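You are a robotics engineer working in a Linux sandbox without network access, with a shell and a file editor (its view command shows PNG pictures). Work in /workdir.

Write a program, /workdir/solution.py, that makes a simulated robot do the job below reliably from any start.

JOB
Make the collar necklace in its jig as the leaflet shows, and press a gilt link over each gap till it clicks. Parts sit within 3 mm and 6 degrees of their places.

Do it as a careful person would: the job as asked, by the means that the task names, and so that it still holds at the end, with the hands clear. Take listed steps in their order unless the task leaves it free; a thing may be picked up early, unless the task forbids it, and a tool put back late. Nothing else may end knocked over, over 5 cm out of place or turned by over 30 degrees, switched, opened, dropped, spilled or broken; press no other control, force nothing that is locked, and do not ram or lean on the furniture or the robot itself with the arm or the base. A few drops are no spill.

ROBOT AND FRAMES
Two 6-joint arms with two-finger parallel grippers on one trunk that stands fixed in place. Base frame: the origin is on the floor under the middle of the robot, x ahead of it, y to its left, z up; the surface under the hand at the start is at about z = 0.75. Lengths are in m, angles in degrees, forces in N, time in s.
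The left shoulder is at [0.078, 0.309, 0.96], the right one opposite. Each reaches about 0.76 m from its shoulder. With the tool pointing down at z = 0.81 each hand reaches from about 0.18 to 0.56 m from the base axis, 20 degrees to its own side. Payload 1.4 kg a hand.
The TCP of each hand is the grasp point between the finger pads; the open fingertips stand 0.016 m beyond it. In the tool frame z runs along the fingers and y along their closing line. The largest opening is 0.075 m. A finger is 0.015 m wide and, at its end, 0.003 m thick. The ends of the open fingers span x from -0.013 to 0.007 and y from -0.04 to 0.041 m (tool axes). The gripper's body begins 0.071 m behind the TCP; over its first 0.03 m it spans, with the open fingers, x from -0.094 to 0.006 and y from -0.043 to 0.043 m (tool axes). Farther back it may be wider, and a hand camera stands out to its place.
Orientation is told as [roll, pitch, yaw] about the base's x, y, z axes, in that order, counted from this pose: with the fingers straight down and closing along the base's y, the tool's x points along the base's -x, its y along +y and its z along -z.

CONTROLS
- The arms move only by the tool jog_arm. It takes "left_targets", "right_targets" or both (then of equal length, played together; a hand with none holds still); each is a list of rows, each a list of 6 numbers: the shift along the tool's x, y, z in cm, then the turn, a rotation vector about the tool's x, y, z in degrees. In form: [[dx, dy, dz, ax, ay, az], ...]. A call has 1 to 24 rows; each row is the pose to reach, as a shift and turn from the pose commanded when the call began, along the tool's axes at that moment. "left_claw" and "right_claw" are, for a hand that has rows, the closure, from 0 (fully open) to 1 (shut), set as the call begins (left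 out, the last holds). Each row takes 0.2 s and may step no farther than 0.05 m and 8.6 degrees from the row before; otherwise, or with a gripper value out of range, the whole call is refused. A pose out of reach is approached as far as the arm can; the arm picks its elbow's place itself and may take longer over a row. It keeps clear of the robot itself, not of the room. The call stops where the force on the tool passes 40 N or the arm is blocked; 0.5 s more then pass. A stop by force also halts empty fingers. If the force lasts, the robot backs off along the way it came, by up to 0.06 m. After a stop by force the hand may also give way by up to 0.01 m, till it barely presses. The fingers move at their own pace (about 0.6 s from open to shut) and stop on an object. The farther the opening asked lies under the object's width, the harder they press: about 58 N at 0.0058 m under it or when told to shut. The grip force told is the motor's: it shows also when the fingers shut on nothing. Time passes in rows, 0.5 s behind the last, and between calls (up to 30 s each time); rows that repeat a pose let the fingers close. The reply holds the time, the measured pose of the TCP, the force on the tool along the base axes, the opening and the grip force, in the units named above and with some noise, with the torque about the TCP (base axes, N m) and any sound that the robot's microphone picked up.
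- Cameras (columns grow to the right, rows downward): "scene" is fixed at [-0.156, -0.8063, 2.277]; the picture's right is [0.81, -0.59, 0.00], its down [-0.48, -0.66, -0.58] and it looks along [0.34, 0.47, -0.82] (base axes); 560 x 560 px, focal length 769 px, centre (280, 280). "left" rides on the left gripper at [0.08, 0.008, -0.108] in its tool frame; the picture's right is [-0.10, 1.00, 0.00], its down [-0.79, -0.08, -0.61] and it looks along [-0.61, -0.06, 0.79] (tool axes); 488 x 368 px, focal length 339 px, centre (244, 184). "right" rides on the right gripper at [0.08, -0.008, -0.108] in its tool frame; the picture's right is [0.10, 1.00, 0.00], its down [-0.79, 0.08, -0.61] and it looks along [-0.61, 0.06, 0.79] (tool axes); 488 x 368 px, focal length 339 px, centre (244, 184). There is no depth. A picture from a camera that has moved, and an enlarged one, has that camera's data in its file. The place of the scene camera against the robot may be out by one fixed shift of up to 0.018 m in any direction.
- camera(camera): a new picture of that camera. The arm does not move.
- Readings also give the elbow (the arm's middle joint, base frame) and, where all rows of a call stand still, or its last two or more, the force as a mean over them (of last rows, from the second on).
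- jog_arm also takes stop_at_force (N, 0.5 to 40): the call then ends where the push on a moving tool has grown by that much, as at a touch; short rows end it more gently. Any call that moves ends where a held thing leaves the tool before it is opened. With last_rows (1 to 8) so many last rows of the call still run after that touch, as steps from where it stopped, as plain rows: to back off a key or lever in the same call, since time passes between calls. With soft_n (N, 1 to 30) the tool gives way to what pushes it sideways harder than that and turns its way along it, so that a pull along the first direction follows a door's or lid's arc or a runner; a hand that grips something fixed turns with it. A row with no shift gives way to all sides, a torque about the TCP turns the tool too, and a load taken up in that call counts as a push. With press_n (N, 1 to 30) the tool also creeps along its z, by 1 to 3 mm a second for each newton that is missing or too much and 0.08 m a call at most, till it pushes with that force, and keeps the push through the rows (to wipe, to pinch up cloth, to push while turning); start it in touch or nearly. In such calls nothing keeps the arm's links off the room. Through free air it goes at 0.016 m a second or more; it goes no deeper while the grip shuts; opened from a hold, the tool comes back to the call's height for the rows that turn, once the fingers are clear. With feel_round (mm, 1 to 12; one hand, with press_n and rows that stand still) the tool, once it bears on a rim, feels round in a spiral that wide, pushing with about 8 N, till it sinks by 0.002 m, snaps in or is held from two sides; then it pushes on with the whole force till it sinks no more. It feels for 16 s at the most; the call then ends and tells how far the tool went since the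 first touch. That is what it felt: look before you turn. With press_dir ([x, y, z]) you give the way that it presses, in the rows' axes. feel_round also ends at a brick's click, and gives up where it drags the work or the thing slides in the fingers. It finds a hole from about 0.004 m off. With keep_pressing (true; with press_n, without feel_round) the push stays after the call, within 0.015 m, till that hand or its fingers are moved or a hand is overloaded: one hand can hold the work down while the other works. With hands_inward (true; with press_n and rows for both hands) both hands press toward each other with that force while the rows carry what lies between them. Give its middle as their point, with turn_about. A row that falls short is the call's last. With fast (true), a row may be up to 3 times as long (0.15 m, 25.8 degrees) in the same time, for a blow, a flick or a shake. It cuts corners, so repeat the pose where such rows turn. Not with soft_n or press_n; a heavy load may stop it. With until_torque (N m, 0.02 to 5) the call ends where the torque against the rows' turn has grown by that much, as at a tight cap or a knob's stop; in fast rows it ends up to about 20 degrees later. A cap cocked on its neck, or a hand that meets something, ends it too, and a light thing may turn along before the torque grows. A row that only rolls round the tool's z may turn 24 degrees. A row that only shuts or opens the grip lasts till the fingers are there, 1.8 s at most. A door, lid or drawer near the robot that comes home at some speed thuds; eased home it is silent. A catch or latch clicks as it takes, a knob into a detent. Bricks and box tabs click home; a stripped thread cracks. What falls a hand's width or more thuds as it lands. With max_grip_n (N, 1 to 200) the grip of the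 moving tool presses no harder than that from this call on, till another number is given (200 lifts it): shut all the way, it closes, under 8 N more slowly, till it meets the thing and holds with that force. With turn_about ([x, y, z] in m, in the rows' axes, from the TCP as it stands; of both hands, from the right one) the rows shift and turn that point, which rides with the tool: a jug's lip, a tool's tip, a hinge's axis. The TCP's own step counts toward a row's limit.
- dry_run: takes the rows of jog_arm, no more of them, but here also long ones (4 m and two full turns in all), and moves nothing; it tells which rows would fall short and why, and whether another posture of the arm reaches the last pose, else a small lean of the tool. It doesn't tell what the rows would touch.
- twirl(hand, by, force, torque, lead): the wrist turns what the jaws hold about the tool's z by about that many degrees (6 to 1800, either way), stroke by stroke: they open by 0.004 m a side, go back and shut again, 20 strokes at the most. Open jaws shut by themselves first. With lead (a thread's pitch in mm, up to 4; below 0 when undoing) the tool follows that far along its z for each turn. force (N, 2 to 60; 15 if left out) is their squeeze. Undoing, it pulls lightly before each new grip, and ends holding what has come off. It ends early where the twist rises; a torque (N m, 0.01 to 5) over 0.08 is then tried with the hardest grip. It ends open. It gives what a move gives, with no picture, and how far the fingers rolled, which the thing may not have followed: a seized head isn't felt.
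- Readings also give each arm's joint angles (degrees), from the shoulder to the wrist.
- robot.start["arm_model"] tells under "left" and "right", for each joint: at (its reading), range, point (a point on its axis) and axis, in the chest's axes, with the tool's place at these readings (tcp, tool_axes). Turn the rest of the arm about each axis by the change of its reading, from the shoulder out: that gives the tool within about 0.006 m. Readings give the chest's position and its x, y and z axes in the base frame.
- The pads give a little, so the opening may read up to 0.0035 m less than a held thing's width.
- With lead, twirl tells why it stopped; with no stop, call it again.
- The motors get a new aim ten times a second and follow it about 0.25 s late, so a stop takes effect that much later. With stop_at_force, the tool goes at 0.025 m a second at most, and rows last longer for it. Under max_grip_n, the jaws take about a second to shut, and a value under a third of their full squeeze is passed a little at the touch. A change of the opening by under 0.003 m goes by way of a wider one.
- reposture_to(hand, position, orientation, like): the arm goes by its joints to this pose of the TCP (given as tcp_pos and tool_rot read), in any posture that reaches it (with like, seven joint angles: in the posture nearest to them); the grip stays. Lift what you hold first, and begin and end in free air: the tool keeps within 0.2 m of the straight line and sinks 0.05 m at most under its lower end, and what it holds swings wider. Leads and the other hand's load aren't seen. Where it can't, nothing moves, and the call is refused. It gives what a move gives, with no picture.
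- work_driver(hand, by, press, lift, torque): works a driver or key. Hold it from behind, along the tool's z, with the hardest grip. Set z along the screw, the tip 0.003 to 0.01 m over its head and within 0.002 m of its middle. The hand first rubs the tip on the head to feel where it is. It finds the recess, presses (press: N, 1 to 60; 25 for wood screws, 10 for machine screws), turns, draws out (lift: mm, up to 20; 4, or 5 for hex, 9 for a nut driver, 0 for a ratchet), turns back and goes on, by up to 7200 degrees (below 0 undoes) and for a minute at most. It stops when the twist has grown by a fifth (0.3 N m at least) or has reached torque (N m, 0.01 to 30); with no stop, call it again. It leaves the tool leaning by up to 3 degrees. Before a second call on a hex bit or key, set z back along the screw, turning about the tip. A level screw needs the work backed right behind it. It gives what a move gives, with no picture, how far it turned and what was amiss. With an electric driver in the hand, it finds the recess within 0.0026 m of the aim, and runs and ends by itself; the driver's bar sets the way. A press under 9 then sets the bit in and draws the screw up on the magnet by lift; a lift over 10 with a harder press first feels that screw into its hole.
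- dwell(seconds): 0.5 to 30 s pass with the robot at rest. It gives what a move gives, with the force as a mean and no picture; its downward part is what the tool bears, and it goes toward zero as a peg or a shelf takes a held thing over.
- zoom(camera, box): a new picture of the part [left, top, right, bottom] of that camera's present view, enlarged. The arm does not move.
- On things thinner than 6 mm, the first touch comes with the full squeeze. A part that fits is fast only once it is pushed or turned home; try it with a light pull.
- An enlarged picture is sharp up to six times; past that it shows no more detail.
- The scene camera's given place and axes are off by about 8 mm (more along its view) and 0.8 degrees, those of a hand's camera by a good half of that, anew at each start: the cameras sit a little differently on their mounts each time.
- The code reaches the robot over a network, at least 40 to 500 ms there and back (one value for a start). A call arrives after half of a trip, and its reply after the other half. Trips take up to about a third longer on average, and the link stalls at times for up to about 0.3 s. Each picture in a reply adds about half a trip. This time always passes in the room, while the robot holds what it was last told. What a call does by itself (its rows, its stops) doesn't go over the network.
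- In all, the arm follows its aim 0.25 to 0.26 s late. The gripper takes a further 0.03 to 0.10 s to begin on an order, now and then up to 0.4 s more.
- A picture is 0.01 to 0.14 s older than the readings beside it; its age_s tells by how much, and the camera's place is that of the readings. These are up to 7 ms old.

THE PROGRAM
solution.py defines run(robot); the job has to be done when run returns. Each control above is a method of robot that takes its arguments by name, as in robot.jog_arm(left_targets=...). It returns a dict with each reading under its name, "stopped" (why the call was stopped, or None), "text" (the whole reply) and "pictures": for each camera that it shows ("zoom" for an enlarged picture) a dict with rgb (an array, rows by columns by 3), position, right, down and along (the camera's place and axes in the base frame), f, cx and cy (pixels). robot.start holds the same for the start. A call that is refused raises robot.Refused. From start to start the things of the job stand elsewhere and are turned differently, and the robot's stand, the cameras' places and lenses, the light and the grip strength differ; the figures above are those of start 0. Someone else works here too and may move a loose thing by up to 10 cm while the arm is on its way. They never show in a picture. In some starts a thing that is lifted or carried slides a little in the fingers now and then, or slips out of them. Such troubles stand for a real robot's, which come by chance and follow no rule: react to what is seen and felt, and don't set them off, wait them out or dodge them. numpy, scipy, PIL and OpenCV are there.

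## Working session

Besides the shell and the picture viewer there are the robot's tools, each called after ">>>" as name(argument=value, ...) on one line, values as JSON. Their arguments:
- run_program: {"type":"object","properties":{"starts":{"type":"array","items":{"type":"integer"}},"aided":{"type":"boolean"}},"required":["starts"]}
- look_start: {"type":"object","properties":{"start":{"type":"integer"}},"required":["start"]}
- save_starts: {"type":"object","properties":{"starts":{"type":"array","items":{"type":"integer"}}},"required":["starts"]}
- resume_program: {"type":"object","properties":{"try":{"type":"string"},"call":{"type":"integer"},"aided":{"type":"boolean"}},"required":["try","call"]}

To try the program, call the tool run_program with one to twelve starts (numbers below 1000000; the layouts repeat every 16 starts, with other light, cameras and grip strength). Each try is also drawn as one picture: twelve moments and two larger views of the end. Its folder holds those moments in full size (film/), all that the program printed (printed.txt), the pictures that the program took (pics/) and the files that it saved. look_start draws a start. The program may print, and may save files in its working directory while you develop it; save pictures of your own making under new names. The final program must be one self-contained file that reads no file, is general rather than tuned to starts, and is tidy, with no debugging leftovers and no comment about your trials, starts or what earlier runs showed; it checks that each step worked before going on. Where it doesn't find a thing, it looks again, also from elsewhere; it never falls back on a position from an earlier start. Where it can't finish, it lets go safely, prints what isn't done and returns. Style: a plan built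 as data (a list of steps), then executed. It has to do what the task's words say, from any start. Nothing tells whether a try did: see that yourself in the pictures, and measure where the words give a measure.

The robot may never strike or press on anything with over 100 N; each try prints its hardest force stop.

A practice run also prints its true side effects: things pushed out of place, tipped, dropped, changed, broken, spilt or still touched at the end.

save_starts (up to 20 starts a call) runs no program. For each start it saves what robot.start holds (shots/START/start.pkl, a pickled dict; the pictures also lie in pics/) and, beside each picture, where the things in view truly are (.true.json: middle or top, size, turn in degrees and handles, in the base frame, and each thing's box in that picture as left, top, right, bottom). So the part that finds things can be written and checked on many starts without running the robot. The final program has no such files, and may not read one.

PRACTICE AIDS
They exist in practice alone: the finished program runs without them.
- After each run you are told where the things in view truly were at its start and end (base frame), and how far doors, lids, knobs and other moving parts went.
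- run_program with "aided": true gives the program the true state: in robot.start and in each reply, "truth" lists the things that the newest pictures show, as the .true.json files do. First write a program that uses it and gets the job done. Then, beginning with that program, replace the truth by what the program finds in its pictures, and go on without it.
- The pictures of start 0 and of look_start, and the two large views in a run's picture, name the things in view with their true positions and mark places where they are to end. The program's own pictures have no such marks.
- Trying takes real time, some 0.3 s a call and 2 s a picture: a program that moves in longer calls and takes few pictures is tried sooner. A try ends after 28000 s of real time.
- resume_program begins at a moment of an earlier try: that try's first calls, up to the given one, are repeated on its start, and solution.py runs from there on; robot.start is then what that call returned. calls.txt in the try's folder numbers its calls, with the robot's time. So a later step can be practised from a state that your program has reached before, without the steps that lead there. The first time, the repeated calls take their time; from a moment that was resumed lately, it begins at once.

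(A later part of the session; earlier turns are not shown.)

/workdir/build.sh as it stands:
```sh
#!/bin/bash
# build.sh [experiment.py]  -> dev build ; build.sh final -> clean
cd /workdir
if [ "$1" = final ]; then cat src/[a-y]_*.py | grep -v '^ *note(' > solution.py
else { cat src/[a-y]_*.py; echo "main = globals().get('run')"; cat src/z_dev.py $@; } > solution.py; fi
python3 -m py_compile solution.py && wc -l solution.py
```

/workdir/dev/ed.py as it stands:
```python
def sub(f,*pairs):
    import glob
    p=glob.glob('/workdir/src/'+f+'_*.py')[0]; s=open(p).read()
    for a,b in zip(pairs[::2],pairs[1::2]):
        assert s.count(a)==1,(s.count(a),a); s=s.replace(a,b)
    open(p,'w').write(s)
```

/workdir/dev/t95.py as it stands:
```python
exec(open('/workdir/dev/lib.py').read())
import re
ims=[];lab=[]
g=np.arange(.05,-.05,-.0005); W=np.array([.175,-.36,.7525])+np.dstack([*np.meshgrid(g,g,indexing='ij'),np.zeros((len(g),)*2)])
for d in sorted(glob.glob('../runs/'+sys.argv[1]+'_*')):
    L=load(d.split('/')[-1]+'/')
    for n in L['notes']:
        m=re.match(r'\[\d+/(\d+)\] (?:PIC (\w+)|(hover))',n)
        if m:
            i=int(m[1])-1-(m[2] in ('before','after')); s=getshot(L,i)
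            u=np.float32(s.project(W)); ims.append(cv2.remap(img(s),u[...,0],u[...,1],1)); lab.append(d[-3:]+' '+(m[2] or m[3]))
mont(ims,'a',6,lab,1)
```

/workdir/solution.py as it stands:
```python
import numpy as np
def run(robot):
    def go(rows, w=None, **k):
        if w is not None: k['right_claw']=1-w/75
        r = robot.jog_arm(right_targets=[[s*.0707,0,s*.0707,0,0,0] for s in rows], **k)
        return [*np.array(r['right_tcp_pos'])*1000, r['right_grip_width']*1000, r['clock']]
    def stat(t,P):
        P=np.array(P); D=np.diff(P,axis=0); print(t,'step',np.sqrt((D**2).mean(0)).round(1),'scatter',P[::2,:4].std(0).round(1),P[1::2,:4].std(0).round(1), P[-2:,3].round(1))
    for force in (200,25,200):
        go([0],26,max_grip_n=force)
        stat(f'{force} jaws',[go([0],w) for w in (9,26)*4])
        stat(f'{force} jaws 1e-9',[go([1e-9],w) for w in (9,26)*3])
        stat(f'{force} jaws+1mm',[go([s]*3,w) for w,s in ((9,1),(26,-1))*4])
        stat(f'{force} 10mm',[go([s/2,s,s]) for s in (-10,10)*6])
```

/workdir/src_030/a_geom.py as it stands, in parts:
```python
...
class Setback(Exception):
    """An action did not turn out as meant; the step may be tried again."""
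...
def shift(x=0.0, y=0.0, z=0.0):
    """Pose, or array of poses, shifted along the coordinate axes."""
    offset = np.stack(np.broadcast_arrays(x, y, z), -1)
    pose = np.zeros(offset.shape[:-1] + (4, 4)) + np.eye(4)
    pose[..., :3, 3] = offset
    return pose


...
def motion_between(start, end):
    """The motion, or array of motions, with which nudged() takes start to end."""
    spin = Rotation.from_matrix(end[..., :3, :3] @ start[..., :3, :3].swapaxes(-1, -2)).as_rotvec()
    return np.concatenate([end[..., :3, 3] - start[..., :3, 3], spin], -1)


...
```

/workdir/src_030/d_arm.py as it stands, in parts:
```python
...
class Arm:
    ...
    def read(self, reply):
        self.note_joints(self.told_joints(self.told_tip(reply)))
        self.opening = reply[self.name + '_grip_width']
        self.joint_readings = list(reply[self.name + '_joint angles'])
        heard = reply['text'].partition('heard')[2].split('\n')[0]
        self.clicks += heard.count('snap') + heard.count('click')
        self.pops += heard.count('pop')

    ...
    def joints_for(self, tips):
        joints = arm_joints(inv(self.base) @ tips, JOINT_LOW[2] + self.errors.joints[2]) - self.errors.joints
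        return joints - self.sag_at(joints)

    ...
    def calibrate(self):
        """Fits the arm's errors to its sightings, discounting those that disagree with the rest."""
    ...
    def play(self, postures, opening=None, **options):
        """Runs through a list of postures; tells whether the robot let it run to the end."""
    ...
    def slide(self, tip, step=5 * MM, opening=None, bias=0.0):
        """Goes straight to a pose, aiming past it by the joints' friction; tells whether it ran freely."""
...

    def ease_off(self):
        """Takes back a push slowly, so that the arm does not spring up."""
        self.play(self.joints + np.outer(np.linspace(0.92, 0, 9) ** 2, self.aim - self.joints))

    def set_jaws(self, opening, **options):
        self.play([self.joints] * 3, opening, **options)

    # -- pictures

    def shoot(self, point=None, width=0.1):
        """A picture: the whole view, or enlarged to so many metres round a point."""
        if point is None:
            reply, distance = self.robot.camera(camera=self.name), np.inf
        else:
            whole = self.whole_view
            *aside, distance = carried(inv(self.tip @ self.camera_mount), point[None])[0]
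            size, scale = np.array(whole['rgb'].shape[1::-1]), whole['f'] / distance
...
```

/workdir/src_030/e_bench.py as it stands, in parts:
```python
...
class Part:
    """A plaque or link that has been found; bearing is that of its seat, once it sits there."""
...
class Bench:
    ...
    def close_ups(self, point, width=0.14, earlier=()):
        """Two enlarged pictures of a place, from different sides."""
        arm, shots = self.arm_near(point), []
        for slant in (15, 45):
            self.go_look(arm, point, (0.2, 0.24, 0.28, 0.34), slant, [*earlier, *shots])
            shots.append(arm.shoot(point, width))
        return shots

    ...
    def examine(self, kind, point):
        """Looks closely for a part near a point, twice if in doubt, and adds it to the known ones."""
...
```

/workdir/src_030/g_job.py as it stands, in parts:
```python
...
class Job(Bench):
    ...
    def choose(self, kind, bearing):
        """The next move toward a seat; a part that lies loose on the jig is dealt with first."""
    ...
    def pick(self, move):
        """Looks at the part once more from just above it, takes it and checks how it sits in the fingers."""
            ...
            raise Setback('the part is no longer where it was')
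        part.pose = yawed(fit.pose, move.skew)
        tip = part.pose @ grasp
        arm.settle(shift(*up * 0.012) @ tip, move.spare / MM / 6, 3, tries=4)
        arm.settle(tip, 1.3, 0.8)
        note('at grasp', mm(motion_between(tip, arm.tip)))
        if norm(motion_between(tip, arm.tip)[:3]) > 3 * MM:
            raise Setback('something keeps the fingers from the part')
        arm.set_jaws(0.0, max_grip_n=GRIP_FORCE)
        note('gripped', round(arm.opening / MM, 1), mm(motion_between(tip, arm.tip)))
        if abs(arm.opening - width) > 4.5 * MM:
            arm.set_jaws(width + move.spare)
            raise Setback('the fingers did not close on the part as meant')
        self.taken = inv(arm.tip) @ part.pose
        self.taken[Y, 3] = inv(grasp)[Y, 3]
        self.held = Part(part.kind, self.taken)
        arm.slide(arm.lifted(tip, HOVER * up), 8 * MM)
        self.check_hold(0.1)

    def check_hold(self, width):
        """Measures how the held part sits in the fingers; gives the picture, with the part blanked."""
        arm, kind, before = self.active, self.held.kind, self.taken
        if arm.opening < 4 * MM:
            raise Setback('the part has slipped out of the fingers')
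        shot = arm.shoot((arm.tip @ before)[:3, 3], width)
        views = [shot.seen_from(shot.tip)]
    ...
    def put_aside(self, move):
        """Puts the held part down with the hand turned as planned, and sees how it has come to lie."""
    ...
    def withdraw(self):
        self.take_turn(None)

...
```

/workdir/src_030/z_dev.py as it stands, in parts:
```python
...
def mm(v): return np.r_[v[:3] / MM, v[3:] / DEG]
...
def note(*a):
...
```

```bash
cd /workdir; cat dev/ed.py; cat > /tmp/e.py <<'E'
exec(open('/workdir/dev/ed.py').read())
sub('g','''        arm.set_jaws(0.0, max_grip_n=GRIP_FORCE)
        note('gripped', round(arm.opening / MM, 1), mm(motion_between(tip, arm.tip)))
        if abs(arm.opening - width) > 4.5 * MM:
            arm.set_jaws(width + move.spare)
            raise Setback('the fingers did not close on the part as meant')
        self.taken = inv(arm.tip) @ part.pose
        self.taken[Y, 3] = inv(grasp)[Y, 3]
        self.held = Part(part.kind, self.taken)
        arm.slide(arm.lifted(tip, HOVER * up), 8 * MM)
''','''        self.taken = inv(arm.tip) @ part.pose
        self.taken[Y, 3] = inv(grasp)[Y, 3]
        arm.pluck(width, 0.012 * up)
        note('plucked', round(arm.opening / MM, 1), mm(motion_between(tip, arm.tip)))
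        arm.set_jaws(0.0, max_grip_n=GRIP_FORCE)
        note('gripped', round(arm.opening / MM, 1), mm(motion_between(tip, arm.tip)))
        if abs(arm.opening - width) > 4.5 * MM:
            arm.set_jaws(width + move.spare)
            raise Setback('the fingers did not close on the part as meant')
        self.held = Part(part.kind, self.taken)
        arm.slide(arm.lifted(tip, HOVER * up), 8 * MM)
''')
sub('d','''    # -- pictures
''','''    def pluck(self, width, lift):
        """Closes briskly on a part and lifts it in the same call, before the soft arm can rub it on its rest."""
        lifted = self.joints_for(shift(*np.outer(lift, (0.6, 1))) @ self.tip)
        self.play([self.aim, *lifted], width - 3 * MM, max_grip_n=200)

    # -- pictures
''')
E
python3 /tmp/e.py; cat > dev/x_bud.py <<'E'
_pl = Arm.pluck
def pluck(self, *a):
    P = np.array([.188, -.345, .755])
    self.shoot(P, 0.16); note('PIC open')
    _pl(self, *a)
    self.shoot(P, 0.16); note('PIC shut')
Arm.pluck = pluck
def main(robot):
    job = Job(robot); note(job, PLAN[0]); job.calibrate(); note(job, PLAN[1])
    P = np.array([.188, -.345, .757])
    job.examine('link', P); note('PIC before')
    move = job.choose('link', -40); job.pick(move); arm = job.active
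    arm.shoot(P, 0.16); note('PIC lifted')
    job.put_aside(move)
    job.close_ups(P); note('PIC after')
    job.withdraw()
E
./build.sh dev/x_bud.py; grep -h -m1 "hold" runs/035_*/notes.txt | cut -c1-70
```

```text
def sub(f,*pairs):
    import glob
    p=glob.glob('/workdir/src/'+f+'_*.py')[0]; s=open(p).read()
    for a,b in zip(pairs[::2],pairs[1::2]):
        assert s.count(a)==1,(s.count(a),a); s=s.replace(a,b)
    open(p,'w').write(s)
1945 solution.py
[83/36] hold [-0.2 0.2 -0.2 -0.1 1.6 -0.1] share 0.88/28 at [ 191.7 -3
[83/36] hold [ 0.2 -0.1 0.2 -0.1 0.1 -0.1] share 0.89/26 at [ 190.1 -3
[82/36] hold [-0. -0.1 0.2 -0.1 -0.5 0.2] share 0.92/35 at [ 187.4 -34
[88/36] hold [-1. -0.1 -0.5 0.1 0.3 0.1] share 0.91/35 at [ 185.6 -344
[87/36] hold [-0.3 -0.1 -0.2 -0.1 -0.4 0. ] share 0.94/43 at [ 190.6 -
[89/36] hold [-0.4 0. 0. -0.4 -0.6 -0. ] share 0.92/46 at [ 189.3 -344
[82/36] hold [-0.7 -0.1 -2.7 -0. 9.2 -0.2] share 0.87/36 at [ 189.1 -3
[84/36] hold [-0.7 0.1 -0.5 0.1 0.1 -0. ] share 0.85/36 at [ 190.4 -34
```

>>> run_program(starts=[327,343,359,375,391,407,423,439,455,471,487,8647])

```text
start 327: the program ran to its end; ended at 207 s after 104 calls; force stops 0; side effects: none; picture: runs/039_start327/film.png
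truly, at the start (base frame, m): centre plaque middle [0.356, -0.286, 0.763], turned -98.0 degrees; painted plaque middle [0.441, 0.221, 0.763], turned -9.0 degrees; painted plaque middle [0.597, 0.14, 0.763], turned 90.0 degrees; painted plaque middle [0.362, 0.306, 0.763], turned -105.0 degrees; painted plaque middle [0.488, 0.135, 0.763], turned -38.0 degrees; painted plaque middle [0.436, 0.336, 0.761], turned 32.0 degrees; painted plaque middle [0.52, 0.324, 0.762], turned 175.0 degrees; painted plaque middle [0.393, 0.14, 0.763], turned 90.0 degrees; painted plaque middle [0.573, 0.271, 0.763], turned 1.0 degrees; gilt link middle [0.699, -0.396, 0.761], turned 139.0 degrees; gilt link middle [0.611, -0.208, 0.768], turned -123.0 degrees; gilt link middle [0.676, -0.286, 0.756], turned -74.0 degrees; gilt link middle [0.348, -0.192, 0.766], turned -22.0 degrees; gilt link middle [0.438, -0.301, 0.766], turned 45.0 degrees; gilt link middle [0.509, -0.434, 0.758], turned 164.0 degrees; gilt link middle [0.387, -0.398, 0.766], turned -134.0 degrees
truly, at the end (base frame, m): centre plaque middle [0.356, -0.286, 0.763], turned -98.0 degrees; painted plaque middle [0.441, 0.221, 0.763], turned -9.0 degrees; painted plaque middle [0.597, 0.14, 0.763], turned 90.0 degrees; painted plaque middle [0.362, 0.306, 0.763], turned -105.0 degrees; painted plaque middle [0.488, 0.135, 0.763], turned -38.0 degrees; painted plaque middle [0.436, 0.336, 0.761], turned 32.0 degrees; painted plaque middle [0.52, 0.324, 0.762], turned 175.0 degrees; painted plaque middle [0.393, 0.14, 0.763], turned 90.0 degrees; painted plaque middle [0.573, 0.271, 0.763], turned 1.0 degrees; gilt link middle [0.376, -0.16, 0.766], turned 130.0 degrees; gilt link middle [0.611, -0.208, 0.768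], turned -123.0 degrees; gilt link middle [0.676, -0.286, 0.756], turned -74.0 degrees; gilt link middle [0.348, -0.192, 0.766], turned -22.0 degrees; gilt link middle [0.438, -0.301, 0.766], turned 45.0 degrees; gilt link middle [0.509, -0.434, 0.758], turned 164.0 degrees; gilt link middle [0.387, -0.398, 0.766], turned -134.0 degrees

start 343: the program ran to its end; ended at 215 s after 100 calls; force stops 0; side effects: none; picture: runs/039_start343/film.png
truly, at the start (base frame, m): centre plaque middle [0.356, -0.286, 0.763], turned -98.0 degrees; painted plaque middle [0.441, 0.221, 0.763], turned -9.0 degrees; painted plaque middle [0.597, 0.14, 0.763], turned 90.0 degrees; painted plaque middle [0.362, 0.306, 0.763], turned -105.0 degrees; painted plaque middle [0.488, 0.135, 0.763], turned -38.0 degrees; painted plaque middle [0.436, 0.336, 0.761], turned 32.0 degrees; painted plaque middle [0.52, 0.324, 0.762], turned 175.0 degrees; painted plaque middle [0.393, 0.14, 0.763], turned 90.0 degrees; painted plaque middle [0.573, 0.271, 0.763], turned 1.0 degrees; gilt link middle [0.699, -0.396, 0.761], turned 139.0 degrees; gilt link middle [0.611, -0.208, 0.768], turned -123.0 degrees; gilt link middle [0.676, -0.286, 0.756], turned -74.0 degrees; gilt link middle [0.348, -0.192, 0.766], turned -22.0 degrees; gilt link middle [0.438, -0.301, 0.766], turned 45.0 degrees; gilt link middle [0.509, -0.434, 0.758], turned 164.0 degrees; gilt link middle [0.387, -0.398, 0.766], turned -134.0 degrees
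truly, at the end (base frame, m): centre plaque middle [0.356, -0.286, 0.763], turned -98.0 degrees; painted plaque middle [0.441, 0.221, 0.763], turned -9.0 degrees; painted plaque middle [0.597, 0.14, 0.763], turned 90.0 degrees; painted plaque middle [0.362, 0.306, 0.763], turned -105.0 degrees; painted plaque middle [0.488, 0.135, 0.763], turned -38.0 degrees; painted plaque middle [0.436, 0.336, 0.761], turned 32.0 degrees; painted plaque middle [0.52, 0.324, 0.762], turned 175.0 degrees; painted plaque middle [0.393, 0.14, 0.763], turned 90.0 degrees; painted plaque middle [0.573, 0.271, 0.763], turned 1.0 degrees; gilt link middle [0.375, -0.159, 0.766], turned 130.0 degrees; gilt link middle [0.611, -0.208, 0.768], turned -123.0 degrees; gilt link middle [0.676, -0.286, 0.756], turned -74.0 degrees; gilt link middle [0.348, -0.192, 0.766], turned -22.0 degrees; gilt link middle [0.438, -0.301, 0.766], turned 45.0 degrees; gilt link middle [0.509, -0.434, 0.758], turned 164.0 degrees; gilt link middle [0.387, -0.398, 0.766], turned -134.0 degrees

start 359: the program ran to its end; ended at 231 s after 105 calls; force stops 0; side effects: none; picture: runs/039_start359/film.png
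truly, at the start (base frame, m): centre plaque middle [0.356, -0.286, 0.763], turned -98.0 degrees; painted plaque middle [0.441, 0.221, 0.763], turned -9.0 degrees; painted plaque middle [0.597, 0.14, 0.763], turned 90.0 degrees; painted plaque middle [0.362, 0.306, 0.763], turned -105.0 degrees; painted plaque middle [0.488, 0.135, 0.763], turned -38.0 degrees; painted plaque middle [0.436, 0.336, 0.761], turned 32.0 degrees; painted plaque middle [0.52, 0.324, 0.762], turned 175.0 degrees; painted plaque middle [0.393, 0.14, 0.763], turned 90.0 degrees; painted plaque middle [0.573, 0.271, 0.763], turned 1.0 degrees; gilt link middle [0.699, -0.396, 0.761], turned 139.0 degrees; gilt link middle [0.611, -0.208, 0.768], turned -123.0 degrees; gilt link middle [0.676, -0.286, 0.756], turned -74.0 degrees; gilt link middle [0.348, -0.192, 0.766], turned -22.0 degrees; gilt link middle [0.438, -0.301, 0.766], turned 45.0 degrees; gilt link middle [0.509, -0.434, 0.758], turned 164.0 degrees; gilt link middle [0.387, -0.398, 0.766], turned -134.0 degrees
truly, at the end (base frame, m): centre plaque middle [0.356, -0.286, 0.763], turned -98.0 degrees; painted plaque middle [0.441, 0.221, 0.763], turned -9.0 degrees; painted plaque middle [0.597, 0.14, 0.763], turned 90.0 degrees; painted plaque middle [0.362, 0.306, 0.763], turned -105.0 degrees; painted plaque middle [0.488, 0.135, 0.763], turned -38.0 degrees; painted plaque middle [0.436, 0.336, 0.761], turned 32.0 degrees; painted plaque middle [0.52, 0.324, 0.762], turned 175.0 degrees; painted plaque middle [0.393, 0.14, 0.763], turned 90.0 degrees; painted plaque middle [0.573, 0.271, 0.763], turned 1.0 degrees; gilt link middle [0.375, -0.159, 0.766], turned 130.0 degrees; gilt link middle [0.611, -0.208, 0.768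], turned -123.0 degrees; gilt link middle [0.676, -0.286, 0.756], turned -74.0 degrees; gilt link middle [0.438, -0.301, 0.766], turned 45.0 degrees; gilt link middle [0.509, -0.434, 0.758], turned 164.0 degrees; gilt link middle [0.387, -0.398, 0.766], turned -134.0 degrees; gilt link middle [0.52, -0.361, 0.764], turned -91.0 degrees

start 375: the program ran to its end; ended at 202 s after 99 calls; force stops 0; side effects: none; picture: runs/039_start375/film.png
truly, at the start (base frame, m): centre plaque middle [0.356, -0.286, 0.763], turned -98.0 degrees; painted plaque middle [0.441, 0.221, 0.763], turned -9.0 degrees; painted plaque middle [0.597, 0.14, 0.763], turned 90.0 degrees; painted plaque middle [0.362, 0.306, 0.763], turned -105.0 degrees; painted plaque middle [0.488, 0.135, 0.763], turned -38.0 degrees; painted plaque middle [0.436, 0.336, 0.761], turned 32.0 degrees; painted plaque middle [0.52, 0.324, 0.762], turned 175.0 degrees; painted plaque middle [0.393, 0.14, 0.763], turned 90.0 degrees; gilt link middle [0.699, -0.396, 0.761], turned 139.0 degrees; gilt link middle [0.611, -0.208, 0.768], turned -123.0 degrees; gilt link middle [0.676, -0.286, 0.756], turned -74.0 degrees; gilt link middle [0.348, -0.192, 0.766], turned -22.0 degrees; gilt link middle [0.438, -0.301, 0.766], turned 45.0 degrees; gilt link middle [0.509, -0.434, 0.758], turned 164.0 degrees; gilt link middle [0.387, -0.398, 0.766], turned -134.0 degrees; gilt link middle [0.52, -0.361, 0.764], turned -91.0 degrees
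truly, at the end (base frame, m): centre plaque middle [0.356, -0.286, 0.763], turned -98.0 degrees; painted plaque middle [0.597, 0.14, 0.763], turned 90.0 degrees; painted plaque middle [0.362, 0.306, 0.763], turned -105.0 degrees; painted plaque middle [0.488, 0.135, 0.763], turned -38.0 degrees; painted plaque middle [0.393, 0.14, 0.763], turned 90.0 degrees; gilt link middle [0.375, -0.161, 0.766], turned 130.0 degrees; gilt link middle [0.611, -0.208, 0.768], turned -123.0 degrees; gilt link middle [0.676, -0.286, 0.756], turned -74.0 degrees; gilt link middle [0.348, -0.192, 0.766], turned -22.0 degrees; gilt link middle [0.438, -0.301, 0.766], turned 45.0 degrees; gilt link middle [0.509, -0.434, 0.758], turned 164.0 degrees; gilt link middle [0.387, -0.398, 0.766], turned -134.0 degrees; gilt link middle [0.52, -0.361, 0.764], turned -91.0 degrees; gilt link middle [0.445, -0.406, 0.766], turned -142.0 degrees; painted t-shirt middle [0.453, 0.489, 0.782], its own corners (two of the hem, then the upper outer ends) [[0.374, 0.485, 0.751], [0.446, 0.493, 0.751], [0.502, 0.391, 0.751], [0.398, 0.566, 0.751]], the middle of its top edge [0.537, 0.467, 0.755], 20% lying open; polishing cloth middle [0.471, -0.705, 0.768], its own corners [[0.403, -0.63, 0.755], [0.384, -0.713, 0.756], [0.552, -0.727, 0.751], [0.512, -0.607, 0.751]], 24% lying open

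start 391: the program ran to its end; ended at 218 s after 100 calls; force stops 0; side effects: bud was pushed out of place; picture: runs/039_start391/film.png
truly, at the start (base frame, m): centre plaque middle [0.356, -0.286, 0.763], turned -98.0 degrees; painted plaque middle [0.441, 0.221, 0.763], turned -9.0 degrees; painted plaque middle [0.597, 0.14, 0.763], turned 90.0 degrees; painted plaque middle [0.362, 0.306, 0.763], turned -105.0 degrees; painted plaque middle [0.488, 0.135, 0.763], turned -38.0 degrees; painted plaque middle [0.436, 0.336, 0.761], turned 32.0 degrees; painted plaque middle [0.52, 0.324, 0.762], turned 175.0 degrees; painted plaque middle [0.393, 0.14, 0.763], turned 90.0 degrees; gilt link middle [0.699, -0.396, 0.761], turned 139.0 degrees; gilt link middle [0.676, -0.286, 0.756], turned -74.0 degrees; gilt link middle [0.348, -0.192, 0.766], turned -22.0 degrees; gilt link middle [0.438, -0.301, 0.766], turned 45.0 degrees; gilt link middle [0.509, -0.434, 0.758], turned 164.0 degrees; gilt link middle [0.387, -0.398, 0.766], turned -134.0 degrees; gilt link middle [0.52, -0.361, 0.764], turned -91.0 degrees; gilt link middle [0.445, -0.406, 0.766], turned -142.0 degrees
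truly, at the end (base frame, m): centre plaque middle [0.356, -0.286, 0.763], turned -98.0 degrees; painted plaque middle [0.441, 0.221, 0.763], turned -9.0 degrees; painted plaque middle [0.362, 0.306, 0.763], turned -105.0 degrees; painted plaque middle [0.393, 0.14, 0.763], turned 90.0 degrees; painted plaque middle [0.573, 0.271, 0.763], turned 1.0 degrees; gilt link middle [0.376, -0.158, 0.766], turned 130.0 degrees; gilt link middle [0.611, -0.208, 0.768], turned -123.0 degrees; gilt link middle [0.676, -0.286, 0.756], turned -74.0 degrees; gilt link middle [0.348, -0.192, 0.766], turned -22.0 degrees; gilt link middle [0.438, -0.301, 0.766], turned 45.0 degrees; gilt link middle [0.509, -0.434, 0.758], turned 164.0 degrees; gilt link middle [0.387, -0.398, 0.766], turned -134.0 degrees; gilt link middle [0.52, -0.361, 0.764], turned -91.0 degrees; gilt link middle [0.445, -0.406, 0.766], turned -142.0 degrees; painted t-shirt middle [0.453, 0.489, 0.782], its own corners (two of the hem, then the upper outer ends) [[0.374, 0.485, 0.751], [0.446, 0.493, 0.751], [0.502, 0.391, 0.751], [0.398, 0.566, 0.751]], the middle of its top edge [0.537, 0.467, 0.755], 20% lying open; polishing cloth middle [0.471, -0.705, 0.768], its own corners [[0.403, -0.63, 0.755], [0.384, -0.713, 0.756], [0.552, -0.727, 0.751], [0.512, -0.607, 0.751]], 24% lying open

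start 407: the program ran to its end; ended at 207 s after 100 calls; force stops 0; side effects: none; picture: runs/039_start407/film.png
truly, at the start (base frame, m): centre plaque middle [0.356, -0.286, 0.763], turned -98.0 degrees; painted plaque middle [0.441, 0.221, 0.763], turned -9.0 degrees; painted plaque middle [0.597, 0.14, 0.763], turned 90.0 degrees; painted plaque middle [0.362, 0.306, 0.763], turned -105.0 degrees; painted plaque middle [0.488, 0.135, 0.763], turned -38.0 degrees; painted plaque middle [0.436, 0.336, 0.761], turned 32.0 degrees; painted plaque middle [0.52, 0.324, 0.762], turned 175.0 degrees; painted plaque middle [0.393, 0.14, 0.763], turned 90.0 degrees; painted plaque middle [0.573, 0.271, 0.763], turned 1.0 degrees; gilt link middle [0.699, -0.396, 0.761], turned 139.0 degrees; gilt link middle [0.611, -0.208, 0.768], turned -123.0 degrees; gilt link middle [0.676, -0.286, 0.756], turned -74.0 degrees; gilt link middle [0.348, -0.192, 0.766], turned -22.0 degrees; gilt link middle [0.438, -0.301, 0.766], turned 45.0 degrees; gilt link middle [0.509, -0.434, 0.758], turned 164.0 degrees; gilt link middle [0.387, -0.398, 0.766], turned -134.0 degrees
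truly, at the end (base frame, m): centre plaque middle [0.356, -0.286, 0.763], turned -98.0 degrees; painted plaque middle [0.441, 0.221, 0.763], turned -9.0 degrees; painted plaque middle [0.597, 0.14, 0.763], turned 90.0 degrees; painted plaque middle [0.362, 0.306, 0.763], turned -105.0 degrees; painted plaque middle [0.488, 0.135, 0.763], turned -38.0 degrees; painted plaque middle [0.436, 0.336, 0.761], turned 32.0 degrees; painted plaque middle [0.52, 0.324, 0.762], turned 176.0 degrees; painted plaque middle [0.393, 0.14, 0.763], turned 90.0 degrees; painted plaque middle [0.573, 0.271, 0.763], turned 1.0 degrees; gilt link middle [0.375, -0.159, 0.766], turned 130.0 degrees; gilt link middle [0.61, -0.207, 0.769], turned -121.0 degrees; gilt link middle [0.676, -0.286, 0.756], turned -74.0 degrees; gilt link middle [0.348, -0.192, 0.766], turned -22.0 degrees; gilt link middle [0.438, -0.301, 0.766], turned 45.0 degrees; gilt link middle [0.509, -0.434, 0.758], turned 164.0 degrees; gilt link middle [0.387, -0.398, 0.766], turned -134.0 degrees

start 423: the program ran to its end; ended at 223 s after 103 calls; force stops 0; side effects: none; picture: runs/039_start423/film.png
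truly, at the start (base frame, m): centre plaque middle [0.356, -0.286, 0.763], turned -98.0 degrees; painted plaque middle [0.441, 0.221, 0.763], turned -9.0 degrees; painted plaque middle [0.597, 0.14, 0.763], turned 90.0 degrees; painted plaque middle [0.362, 0.306, 0.763], turned -105.0 degrees; painted plaque middle [0.488, 0.135, 0.763], turned -38.0 degrees; painted plaque middle [0.436, 0.336, 0.761], turned 32.0 degrees; painted plaque middle [0.52, 0.324, 0.762], turned 175.0 degrees; painted plaque middle [0.393, 0.14, 0.763], turned 90.0 degrees; painted plaque middle [0.573, 0.271, 0.763], turned 1.0 degrees; gilt link middle [0.699, -0.396, 0.761], turned 139.0 degrees; gilt link middle [0.676, -0.286, 0.756], turned -74.0 degrees; gilt link middle [0.438, -0.301, 0.766], turned 45.0 degrees; gilt link middle [0.509, -0.434, 0.758], turned 164.0 degrees; gilt link middle [0.387, -0.398, 0.766], turned -134.0 degrees; gilt link middle [0.52, -0.361, 0.764], turned -91.0 degrees; gilt link middle [0.445, -0.406, 0.766], turned -142.0 degrees
truly, at the end (base frame, m): centre plaque middle [0.356, -0.286, 0.763], turned -98.0 degrees; painted plaque middle [0.441, 0.221, 0.763], turned -9.0 degrees; painted plaque middle [0.597, 0.14, 0.763], turned 90.0 degrees; painted plaque middle [0.488, 0.135, 0.763], turned -38.0 degrees; painted plaque middle [0.436, 0.336, 0.761], turned 32.0 degrees; painted plaque middle [0.52, 0.324, 0.762], turned 175.0 degrees; painted plaque middle [0.393, 0.14, 0.763], turned 90.0 degrees; painted plaque middle [0.573, 0.271, 0.763], turned 1.0 degrees; gilt link middle [0.376, -0.158, 0.766], turned 130.0 degrees; gilt link middle [0.611, -0.208, 0.768], turned -123.0 degrees; gilt link middle [0.676, -0.286, 0.756],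 turned -74.0 degrees; gilt link middle [0.348, -0.192, 0.766], turned -22.0 degrees; gilt link middle [0.438, -0.301, 0.766], turned 45.0 degrees; gilt link middle [0.509, -0.434, 0.758], turned 164.0 degrees; gilt link middle [0.387, -0.398, 0.766], turned -134.0 degrees; gilt link middle [0.52, -0.361, 0.764], turned -91.0 degrees

start 439: the program ran to its end; ended at 224 s after 100 calls; force stops 0; side effects: none; picture: runs/039_start439/film.png
truly, at the start (base frame, m): centre plaque middle [0.356, -0.286, 0.763], turned -98.0 degrees; painted plaque middle [0.441, 0.221, 0.763], turned -9.0 degrees; painted plaque middle [0.597, 0.14, 0.763], turned 90.0 degrees; painted plaque middle [0.362, 0.306, 0.763], turned -105.0 degrees; painted plaque middle [0.488, 0.135, 0.763], turned -38.0 degrees; painted plaque middle [0.436, 0.336, 0.761], turned 32.0 degrees; painted plaque middle [0.52, 0.324, 0.762], turned 175.0 degrees; painted plaque middle [0.393, 0.14, 0.763], turned 90.0 degrees; painted plaque middle [0.573, 0.271, 0.763], turned 1.0 degrees; gilt link middle [0.699, -0.396, 0.761], turned 139.0 degrees; gilt link middle [0.611, -0.208, 0.768], turned -123.0 degrees; gilt link middle [0.676, -0.286, 0.756], turned -74.0 degrees; gilt link middle [0.348, -0.192, 0.766], turned -22.0 degrees; gilt link middle [0.438, -0.301, 0.766], turned 45.0 degrees; gilt link middle [0.509, -0.434, 0.758], turned 164.0 degrees; gilt link middle [0.387, -0.398, 0.766], turned -134.0 degrees
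truly, at the end (base frame, m): centre plaque middle [0.356, -0.286, 0.763], turned -98.0 degrees; painted plaque middle [0.441, 0.221, 0.763], turned -9.0 degrees; painted plaque middle [0.597, 0.14, 0.763], turned 90.0 degrees; painted plaque middle [0.362, 0.306, 0.763], turned -105.0 degrees; painted plaque middle [0.488, 0.135, 0.763], turned -38.0 degrees; painted plaque middle [0.436, 0.336, 0.761], turned 32.0 degrees; painted plaque middle [0.52, 0.324, 0.762], turned 176.0 degrees; painted plaque middle [0.393, 0.14, 0.763], turned 90.0 degrees; painted plaque middle [0.573, 0.271, 0.763], turned 1.0 degrees; gilt link middle [0.376, -0.158, 0.766], turned 130.0 degrees; gilt link middle [0.611, -0.208, 0.768], turned -123.0 degrees; gilt link middle [0.676, -0.286, 0.756], turned -74.0 degrees; gilt link middle [0.348, -0.192, 0.766], turned -22.0 degrees; gilt link middle [0.438, -0.301, 0.766], turned 45.0 degrees; gilt link middle [0.509, -0.434, 0.758], turned 164.0 degrees; gilt link middle [0.387, -0.398, 0.766], turned -134.0 degrees

start 455: the program ran to its end; ended at 226 s after 104 calls; force stops 0; side effects: none; picture: runs/039_start455/film.png
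truly, at the start (base frame, m): centre plaque middle [0.356, -0.286, 0.763], turned -98.0 degrees; painted plaque middle [0.441, 0.221, 0.763], turned -9.0 degrees; painted plaque middle [0.597, 0.14, 0.763], turned 90.0 degrees; painted plaque middle [0.362, 0.306, 0.763], turned -105.0 degrees; painted plaque middle [0.488, 0.135, 0.763], turned -38.0 degrees; painted plaque middle [0.436, 0.336, 0.761], turned 32.0 degrees; painted plaque middle [0.52, 0.324, 0.762], turned 175.0 degrees; painted plaque middle [0.393, 0.14, 0.763], turned 90.0 degrees; painted plaque middle [0.573, 0.271, 0.763], turned 1.0 degrees; gilt link middle [0.699, -0.396, 0.761], turned 139.0 degrees; gilt link middle [0.611, -0.208, 0.768], turned -123.0 degrees; gilt link middle [0.676, -0.286, 0.756], turned -74.0 degrees; gilt link middle [0.348, -0.192, 0.766], turned -22.0 degrees; gilt link middle [0.438, -0.301, 0.766], turned 45.0 degrees; gilt link middle [0.509, -0.434, 0.758], turned 164.0 degrees; gilt link middle [0.387, -0.398, 0.766], turned -134.0 degrees
truly, at the end (base frame, m): centre plaque middle [0.356, -0.286, 0.763], turned -98.0 degrees; painted plaque middle [0.441, 0.221, 0.763], turned -9.0 degrees; painted plaque middle [0.597, 0.14, 0.763], turned 90.0 degrees; painted plaque middle [0.362, 0.306, 0.763], turned -105.0 degrees; painted plaque middle [0.488, 0.135, 0.763], turned -38.0 degrees; painted plaque middle [0.436, 0.336, 0.761], turned 32.0 degrees; painted plaque middle [0.52, 0.324, 0.762], turned 175.0 degrees; painted plaque middle [0.393, 0.14, 0.763], turned 90.0 degrees; painted plaque middle [0.573, 0.271, 0.763], turned 1.0 degrees; gilt link middle [0.376, -0.158, 0.766], turned 130.0 degrees; gilt link middle [0.611, -0.208, 0.768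], turned -123.0 degrees; gilt link middle [0.676, -0.286, 0.756], turned -74.0 degrees; gilt link middle [0.348, -0.192, 0.766], turned -22.0 degrees; gilt link middle [0.438, -0.301, 0.766], turned 45.0 degrees; gilt link middle [0.509, -0.434, 0.758], turned 164.0 degrees; gilt link middle [0.387, -0.398, 0.766], turned -134.0 degrees

start 471: the program ran to its end; ended at 217 s after 101 calls; force stops 0; side effects: none; picture: runs/039_start471/film.png
truly, at the start (base frame, m): centre plaque middle [0.356, -0.286, 0.763], turned -98.0 degrees; painted plaque middle [0.441, 0.221, 0.763], turned -9.0 degrees; painted plaque middle [0.597, 0.14, 0.763], turned 90.0 degrees; painted plaque middle [0.362, 0.306, 0.763], turned -105.0 degrees; painted plaque middle [0.488, 0.135, 0.763], turned -38.0 degrees; painted plaque middle [0.436, 0.336, 0.761], turned 32.0 degrees; painted plaque middle [0.52, 0.324, 0.762], turned 175.0 degrees; painted plaque middle [0.393, 0.14, 0.763], turned 90.0 degrees; painted plaque middle [0.573, 0.271, 0.763], turned 1.0 degrees; gilt link middle [0.699, -0.396, 0.761], turned 139.0 degrees; gilt link middle [0.611, -0.208, 0.768], turned -123.0 degrees; gilt link middle [0.676, -0.286, 0.756], turned -74.0 degrees; gilt link middle [0.348, -0.192, 0.766], turned -22.0 degrees; gilt link middle [0.438, -0.301, 0.766], turned 45.0 degrees; gilt link middle [0.509, -0.434, 0.758], turned 164.0 degrees; gilt link middle [0.387, -0.398, 0.766], turned -134.0 degrees
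truly, at the end (base frame, m): centre plaque middle [0.356, -0.286, 0.763], turned -98.0 degrees; painted plaque middle [0.441, 0.221, 0.763], turned -9.0 degrees; painted plaque middle [0.597, 0.14, 0.763], turned 90.0 degrees; painted plaque middle [0.362, 0.306, 0.763], turned -105.0 degrees; painted plaque middle [0.393, 0.14, 0.763], turned 90.0 degrees; gilt link middle [0.376, -0.159, 0.766], turned 130.0 degrees; gilt link middle [0.611, -0.208, 0.768], turned -123.0 degrees; gilt link middle [0.676, -0.286, 0.756], turned -74.0 degrees; gilt link middle [0.348, -0.192, 0.766], turned -22.0 degrees; gilt link middle [0.438, -0.301, 0.766], turned 45.0 degrees; gilt link middle [0.509, -0.434, 0.758], turned 164.0 degrees; gilt link middle [0.387, -0.398, 0.766], turned -134.0 degrees; gilt link middle [0.52, -0.361, 0.764], turned -91.0 degrees; gilt link middle [0.445, -0.406, 0.766], turned -142.0 degrees; painted t-shirt middle [0.453, 0.489, 0.782], its own corners (two of the hem, then the upper outer ends) [[0.374, 0.485, 0.751], [0.446, 0.493, 0.751], [0.502, 0.391, 0.751], [0.398, 0.566, 0.751]], the middle of its top edge [0.537, 0.467, 0.755], 20% lying open; polishing cloth middle [0.471, -0.705, 0.768], its own corners [[0.403, -0.63, 0.755], [0.384, -0.713, 0.756], [0.552, -0.727, 0.751], [0.512, -0.607, 0.751]], 24% lying open

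start 487: the program ran to its end; ended at 202 s after 99 calls; force stops 0; side effects: none; picture: runs/039_start487/film.png
truly, at the start (base frame, m): centre plaque middle [0.356, -0.286, 0.763], turned -98.0 degrees; painted plaque middle [0.441, 0.221, 0.763], turned -9.0 degrees; painted plaque middle [0.597, 0.14, 0.763], turned 90.0 degrees; painted plaque middle [0.362, 0.306, 0.763], turned -105.0 degrees; painted plaque middle [0.488, 0.135, 0.763], turned -38.0 degrees; painted plaque middle [0.436, 0.336, 0.761], turned 32.0 degrees; painted plaque middle [0.52, 0.324, 0.762], turned 175.0 degrees; painted plaque middle [0.393, 0.14, 0.763], turned 90.0 degrees; painted plaque middle [0.573, 0.271, 0.763], turned 1.0 degrees; gilt link middle [0.699, -0.396, 0.761], turned 139.0 degrees; gilt link middle [0.611, -0.208, 0.768], turned -123.0 degrees; gilt link middle [0.676, -0.286, 0.756], turned -74.0 degrees; gilt link middle [0.348, -0.192, 0.766], turned -22.0 degrees; gilt link middle [0.438, -0.301, 0.766], turned 45.0 degrees; gilt link middle [0.509, -0.434, 0.758], turned 164.0 degrees; gilt link middle [0.387, -0.398, 0.766], turned -134.0 degrees
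truly, at the end (base frame, m): centre plaque middle [0.356, -0.286, 0.763], turned -98.0 degrees; painted plaque middle [0.597, 0.14, 0.763], turned 90.0 degrees; painted plaque middle [0.488, 0.135, 0.763], turned -38.0 degrees; painted plaque middle [0.52, 0.324, 0.762], turned 175.0 degrees; painted plaque middle [0.573, 0.271, 0.763], turned 1.0 degrees; gilt link middle [0.375, -0.161, 0.766], turned 130.0 degrees; gilt link middle [0.611, -0.208, 0.768], turned -123.0 degrees; gilt link middle [0.676, -0.286, 0.756], turned -74.0 degrees; gilt link middle [0.348, -0.192, 0.766], turned -22.0 degrees; gilt link middle [0.438, -0.301, 0.766], turned 45.0 degrees; gilt link middle [0.509, -0.434, 0.758], turned 164.0 degrees; gilt link middle [0.387, -0.398, 0.766], turned -134.0 degrees; gilt link middle [0.52, -0.361, 0.764], turned -91.0 degrees; gilt link middle [0.445, -0.406, 0.766], turned -142.0 degrees; painted t-shirt middle [0.453, 0.489, 0.782], its own corners (two of the hem, then the upper outer ends) [[0.374, 0.485, 0.751], [0.446, 0.493, 0.751], [0.502, 0.391, 0.751], [0.398, 0.566, 0.751]], the middle of its top edge [0.537, 0.467, 0.755], 20% lying open; polishing cloth middle [0.471, -0.705, 0.768], its own corners [[0.403, -0.63, 0.755], [0.384, -0.713, 0.756], [0.552, -0.727, 0.751], [0.512, -0.607, 0.751]], 24% lying open

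start 8647: the program ran to its end; ended at 246 s after 104 calls; force stops 0; side effects: none; picture: runs/039_start8647/film.png
truly, at the start (base frame, m): centre plaque middle [0.356, -0.286, 0.763], turned -98.0 degrees; painted plaque middle [0.441, 0.221, 0.763], turned -9.0 degrees; painted plaque middle [0.597, 0.14, 0.763], turned 90.0 degrees; painted plaque middle [0.362, 0.306, 0.763], turned -105.0 degrees; painted plaque middle [0.488, 0.135, 0.763], turned -38.0 degrees; painted plaque middle [0.436, 0.336, 0.761], turned 32.0 degrees; painted plaque middle [0.52, 0.324, 0.762], turned 175.0 degrees; painted plaque middle [0.393, 0.14, 0.763], turned 90.0 degrees; painted plaque middle [0.573, 0.271, 0.763], turned 1.0 degrees; gilt link middle [0.699, -0.396, 0.761], turned 139.0 degrees; gilt link middle [0.611, -0.208, 0.768], turned -123.0 degrees; gilt link middle [0.676, -0.286, 0.756], turned -74.0 degrees; gilt link middle [0.348, -0.192, 0.766], turned -22.0 degrees; gilt link middle [0.438, -0.301, 0.766], turned 45.0 degrees; gilt link middle [0.509, -0.434, 0.758], turned 164.0 degrees; gilt link middle [0.387, -0.398, 0.766], turned -134.0 degrees
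truly, at the end (base frame, m): centre plaque middle [0.356, -0.286, 0.763], turned -98.0 degrees; painted plaque middle [0.441, 0.221, 0.763], turned -9.0 degrees; painted plaque middle [0.597, 0.14, 0.763], turned 90.0 degrees; painted plaque middle [0.362, 0.306, 0.763], turned -105.0 degrees; painted plaque middle [0.436, 0.336, 0.761], turned 32.0 degrees; painted plaque middle [0.52, 0.324, 0.762], turned 175.0 degrees; painted plaque middle [0.393, 0.14, 0.763], turned 90.0 degrees; painted plaque middle [0.573, 0.271, 0.763], turned 1.0 degrees; gilt link middle [0.376, -0.16, 0.766], turned 130.0 degrees; gilt link middle [0.611, -0.208, 0.768], turned -123.0 degrees; gilt link middle [0.676, -0.286, 0.756], turned -74.0 degrees; gilt link middle [0.348, -0.192, 0.766], turned -22.0 degrees; gilt link middle [0.438, -0.301, 0.766], turned 45.0 degrees; gilt link middle [0.509, -0.434, 0.758], turned 164.0 degrees; gilt link middle [0.387, -0.398, 0.766], turned -134.0 degrees; gilt link middle [0.445, -0.406, 0.766], turned -142.0 degrees
```

```bash
cd /workdir; cp solution_030.py solution.py; for d in runs/039_*; do echo ${d#runs/} $(grep -h -m4 "at grasp\|plucked\|gripped\|hold" $d/notes.txt | sed 's/^\[[0-9/]*\]//; s/ share.*//'); done; cd dev; sed -i "s/g=np.arange(.05,-.05,-.0005)/g=np.arange(.05,-.05,-.0008)/; s/mont(ims,'a',6/mont(ims,'a',12/" t95.py; python3 t95.py 039
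```

```text
039_start327 at grasp [ 0.5 -0.3 0.2 -0.1 -0.2 -0. ] plucked 11.2 [-1.6 0.1 5.2 0. 0.5 -0. ] gripped 10.9 [-0.4 0.2 7.7 0.1 0.4 0.1] hold [ 1. 0.1 0.7 0. 0.2 -0.3]
039_start343 at grasp [-1.2 0. -0.2 0.1 0.4 -0.1] plucked 11.0 [-3.3 0.4 3.7 0.2 1.1 0. ] gripped 10.9 [-3.3 0.2 4.4 0.2 1.1 -0.1] hold [ 1. -0. 0.7 0.2 -0.1 0.2]
039_start359 at grasp [ 0.4 -0.1 0.7 -0.1 -0.1 -0. ] plucked 10.9 [-1.9 0.3 4.5 0.1 1. 0. ] gripped 10.9 [-2.3 0.5 4.3 0.1 1. 0. ] hold [ 0.3 -0. 0.3 0.1 -0.1 0.1]
039_start375 at grasp [ 0.5 0.5 0.2 -0.1 -0.1 0.1] plucked 11.2 [-2.6 0.6 3.2 -0.1 0.9 0.1] gripped 10.8 [-2.3 0.8 3.7 -0. 0.9 0.2] hold [ 0.4 -0.1 0.3 -0. -0.2 -0.2]
039_start391 at grasp [-0.6 -0.2 0.2 -0. 0.1 -0.1] plucked 11.1 [-4.3 0.3 3.4 0.1 1.2 -0.1] gripped 10.8 [-5.5 0.4 2.8 0.2 1.4 -0.1] hold [ 0.9 -0.1 0.5 0.2 -0.5 -0. ]
039_start407 at grasp [-0.4 0.3 0.6 0.1 0. 0. ] plucked 10.9 [-2.7 0.2 4.8 0.1 0.8 -0. ] gripped 10.9 [-1.9 0.2 7.8 0.1 0.6 -0.1] hold [ 0.3 -0. 0.2 0.1 0.1 0.1]
039_start423 at grasp [-0.3 0.9 -0.1 0. 0.1 -0.1] plucked 11.0 [-3. 1.3 3.8 0. 0.8 -0. ] gripped 11.0 [-4.4 1.5 1.3 0.1 1.1 -0.1] hold [ 0.7 -0. 0.3 0.1 -0.2 -0.2]
039_start439 at grasp [ 0.3 -0.1 -0.4 0.2 -0.1 -0.1] plucked 11.0 [-1.1 0.3 4.6 0.3 0.5 0. ] gripped 10.8 [-2.2 0.2 4.3 0.2 0.8 -0. ] hold [ 0.2 0. 0.1 0.2 -0.2 0.2]
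039_start455 at grasp [ 0. 0.9 -0.4 0.1 0.2 0.1] plucked 10.8 [-3.4 1.1 2.6 0.4 1. 0.1] gripped 10.8 [-3.4 0.8 1. 0.2 1. 0. ] hold [ 0.9 -0.1 0.6 0.1 -0.2 -0. ]
039_start471 at grasp [-0.3 0.3 -0.2 -0. -0.1 -0.1] plucked 11.1 [-3.6 0.4 4. 0. 0.7 -0.1] gripped 10.9 [-4.2 0.5 3.2 0.1 0.9 -0.2] hold [ 0.6 0.1 0.2 -0.3 -0.5 -0.3]
039_start487 at grasp [-0.2 -0. -0.2 -0.1 -0. -0. ] plucked 11.0 [-3.7 0.8 2.3 0.2 1. 0.1] gripped 10.9 [-4. 0.9 1.2 0.2 1. 0.1] hold [-0.4 -0.1 -0.2 -0.1 0.1 -0. ]
039_start8647 at grasp [-0.6 0.9 -0.7 0.1 0.3 -0. ] plucked 11.0 [-4.3 1.1 3.4 0.1 1.1 -0.1] gripped 11.0 [-4.1 1.4 3.7 0.2 1.1 -0. ] hold [-0.4 -0.1 -0.4 0.1 0. 0.2]
```

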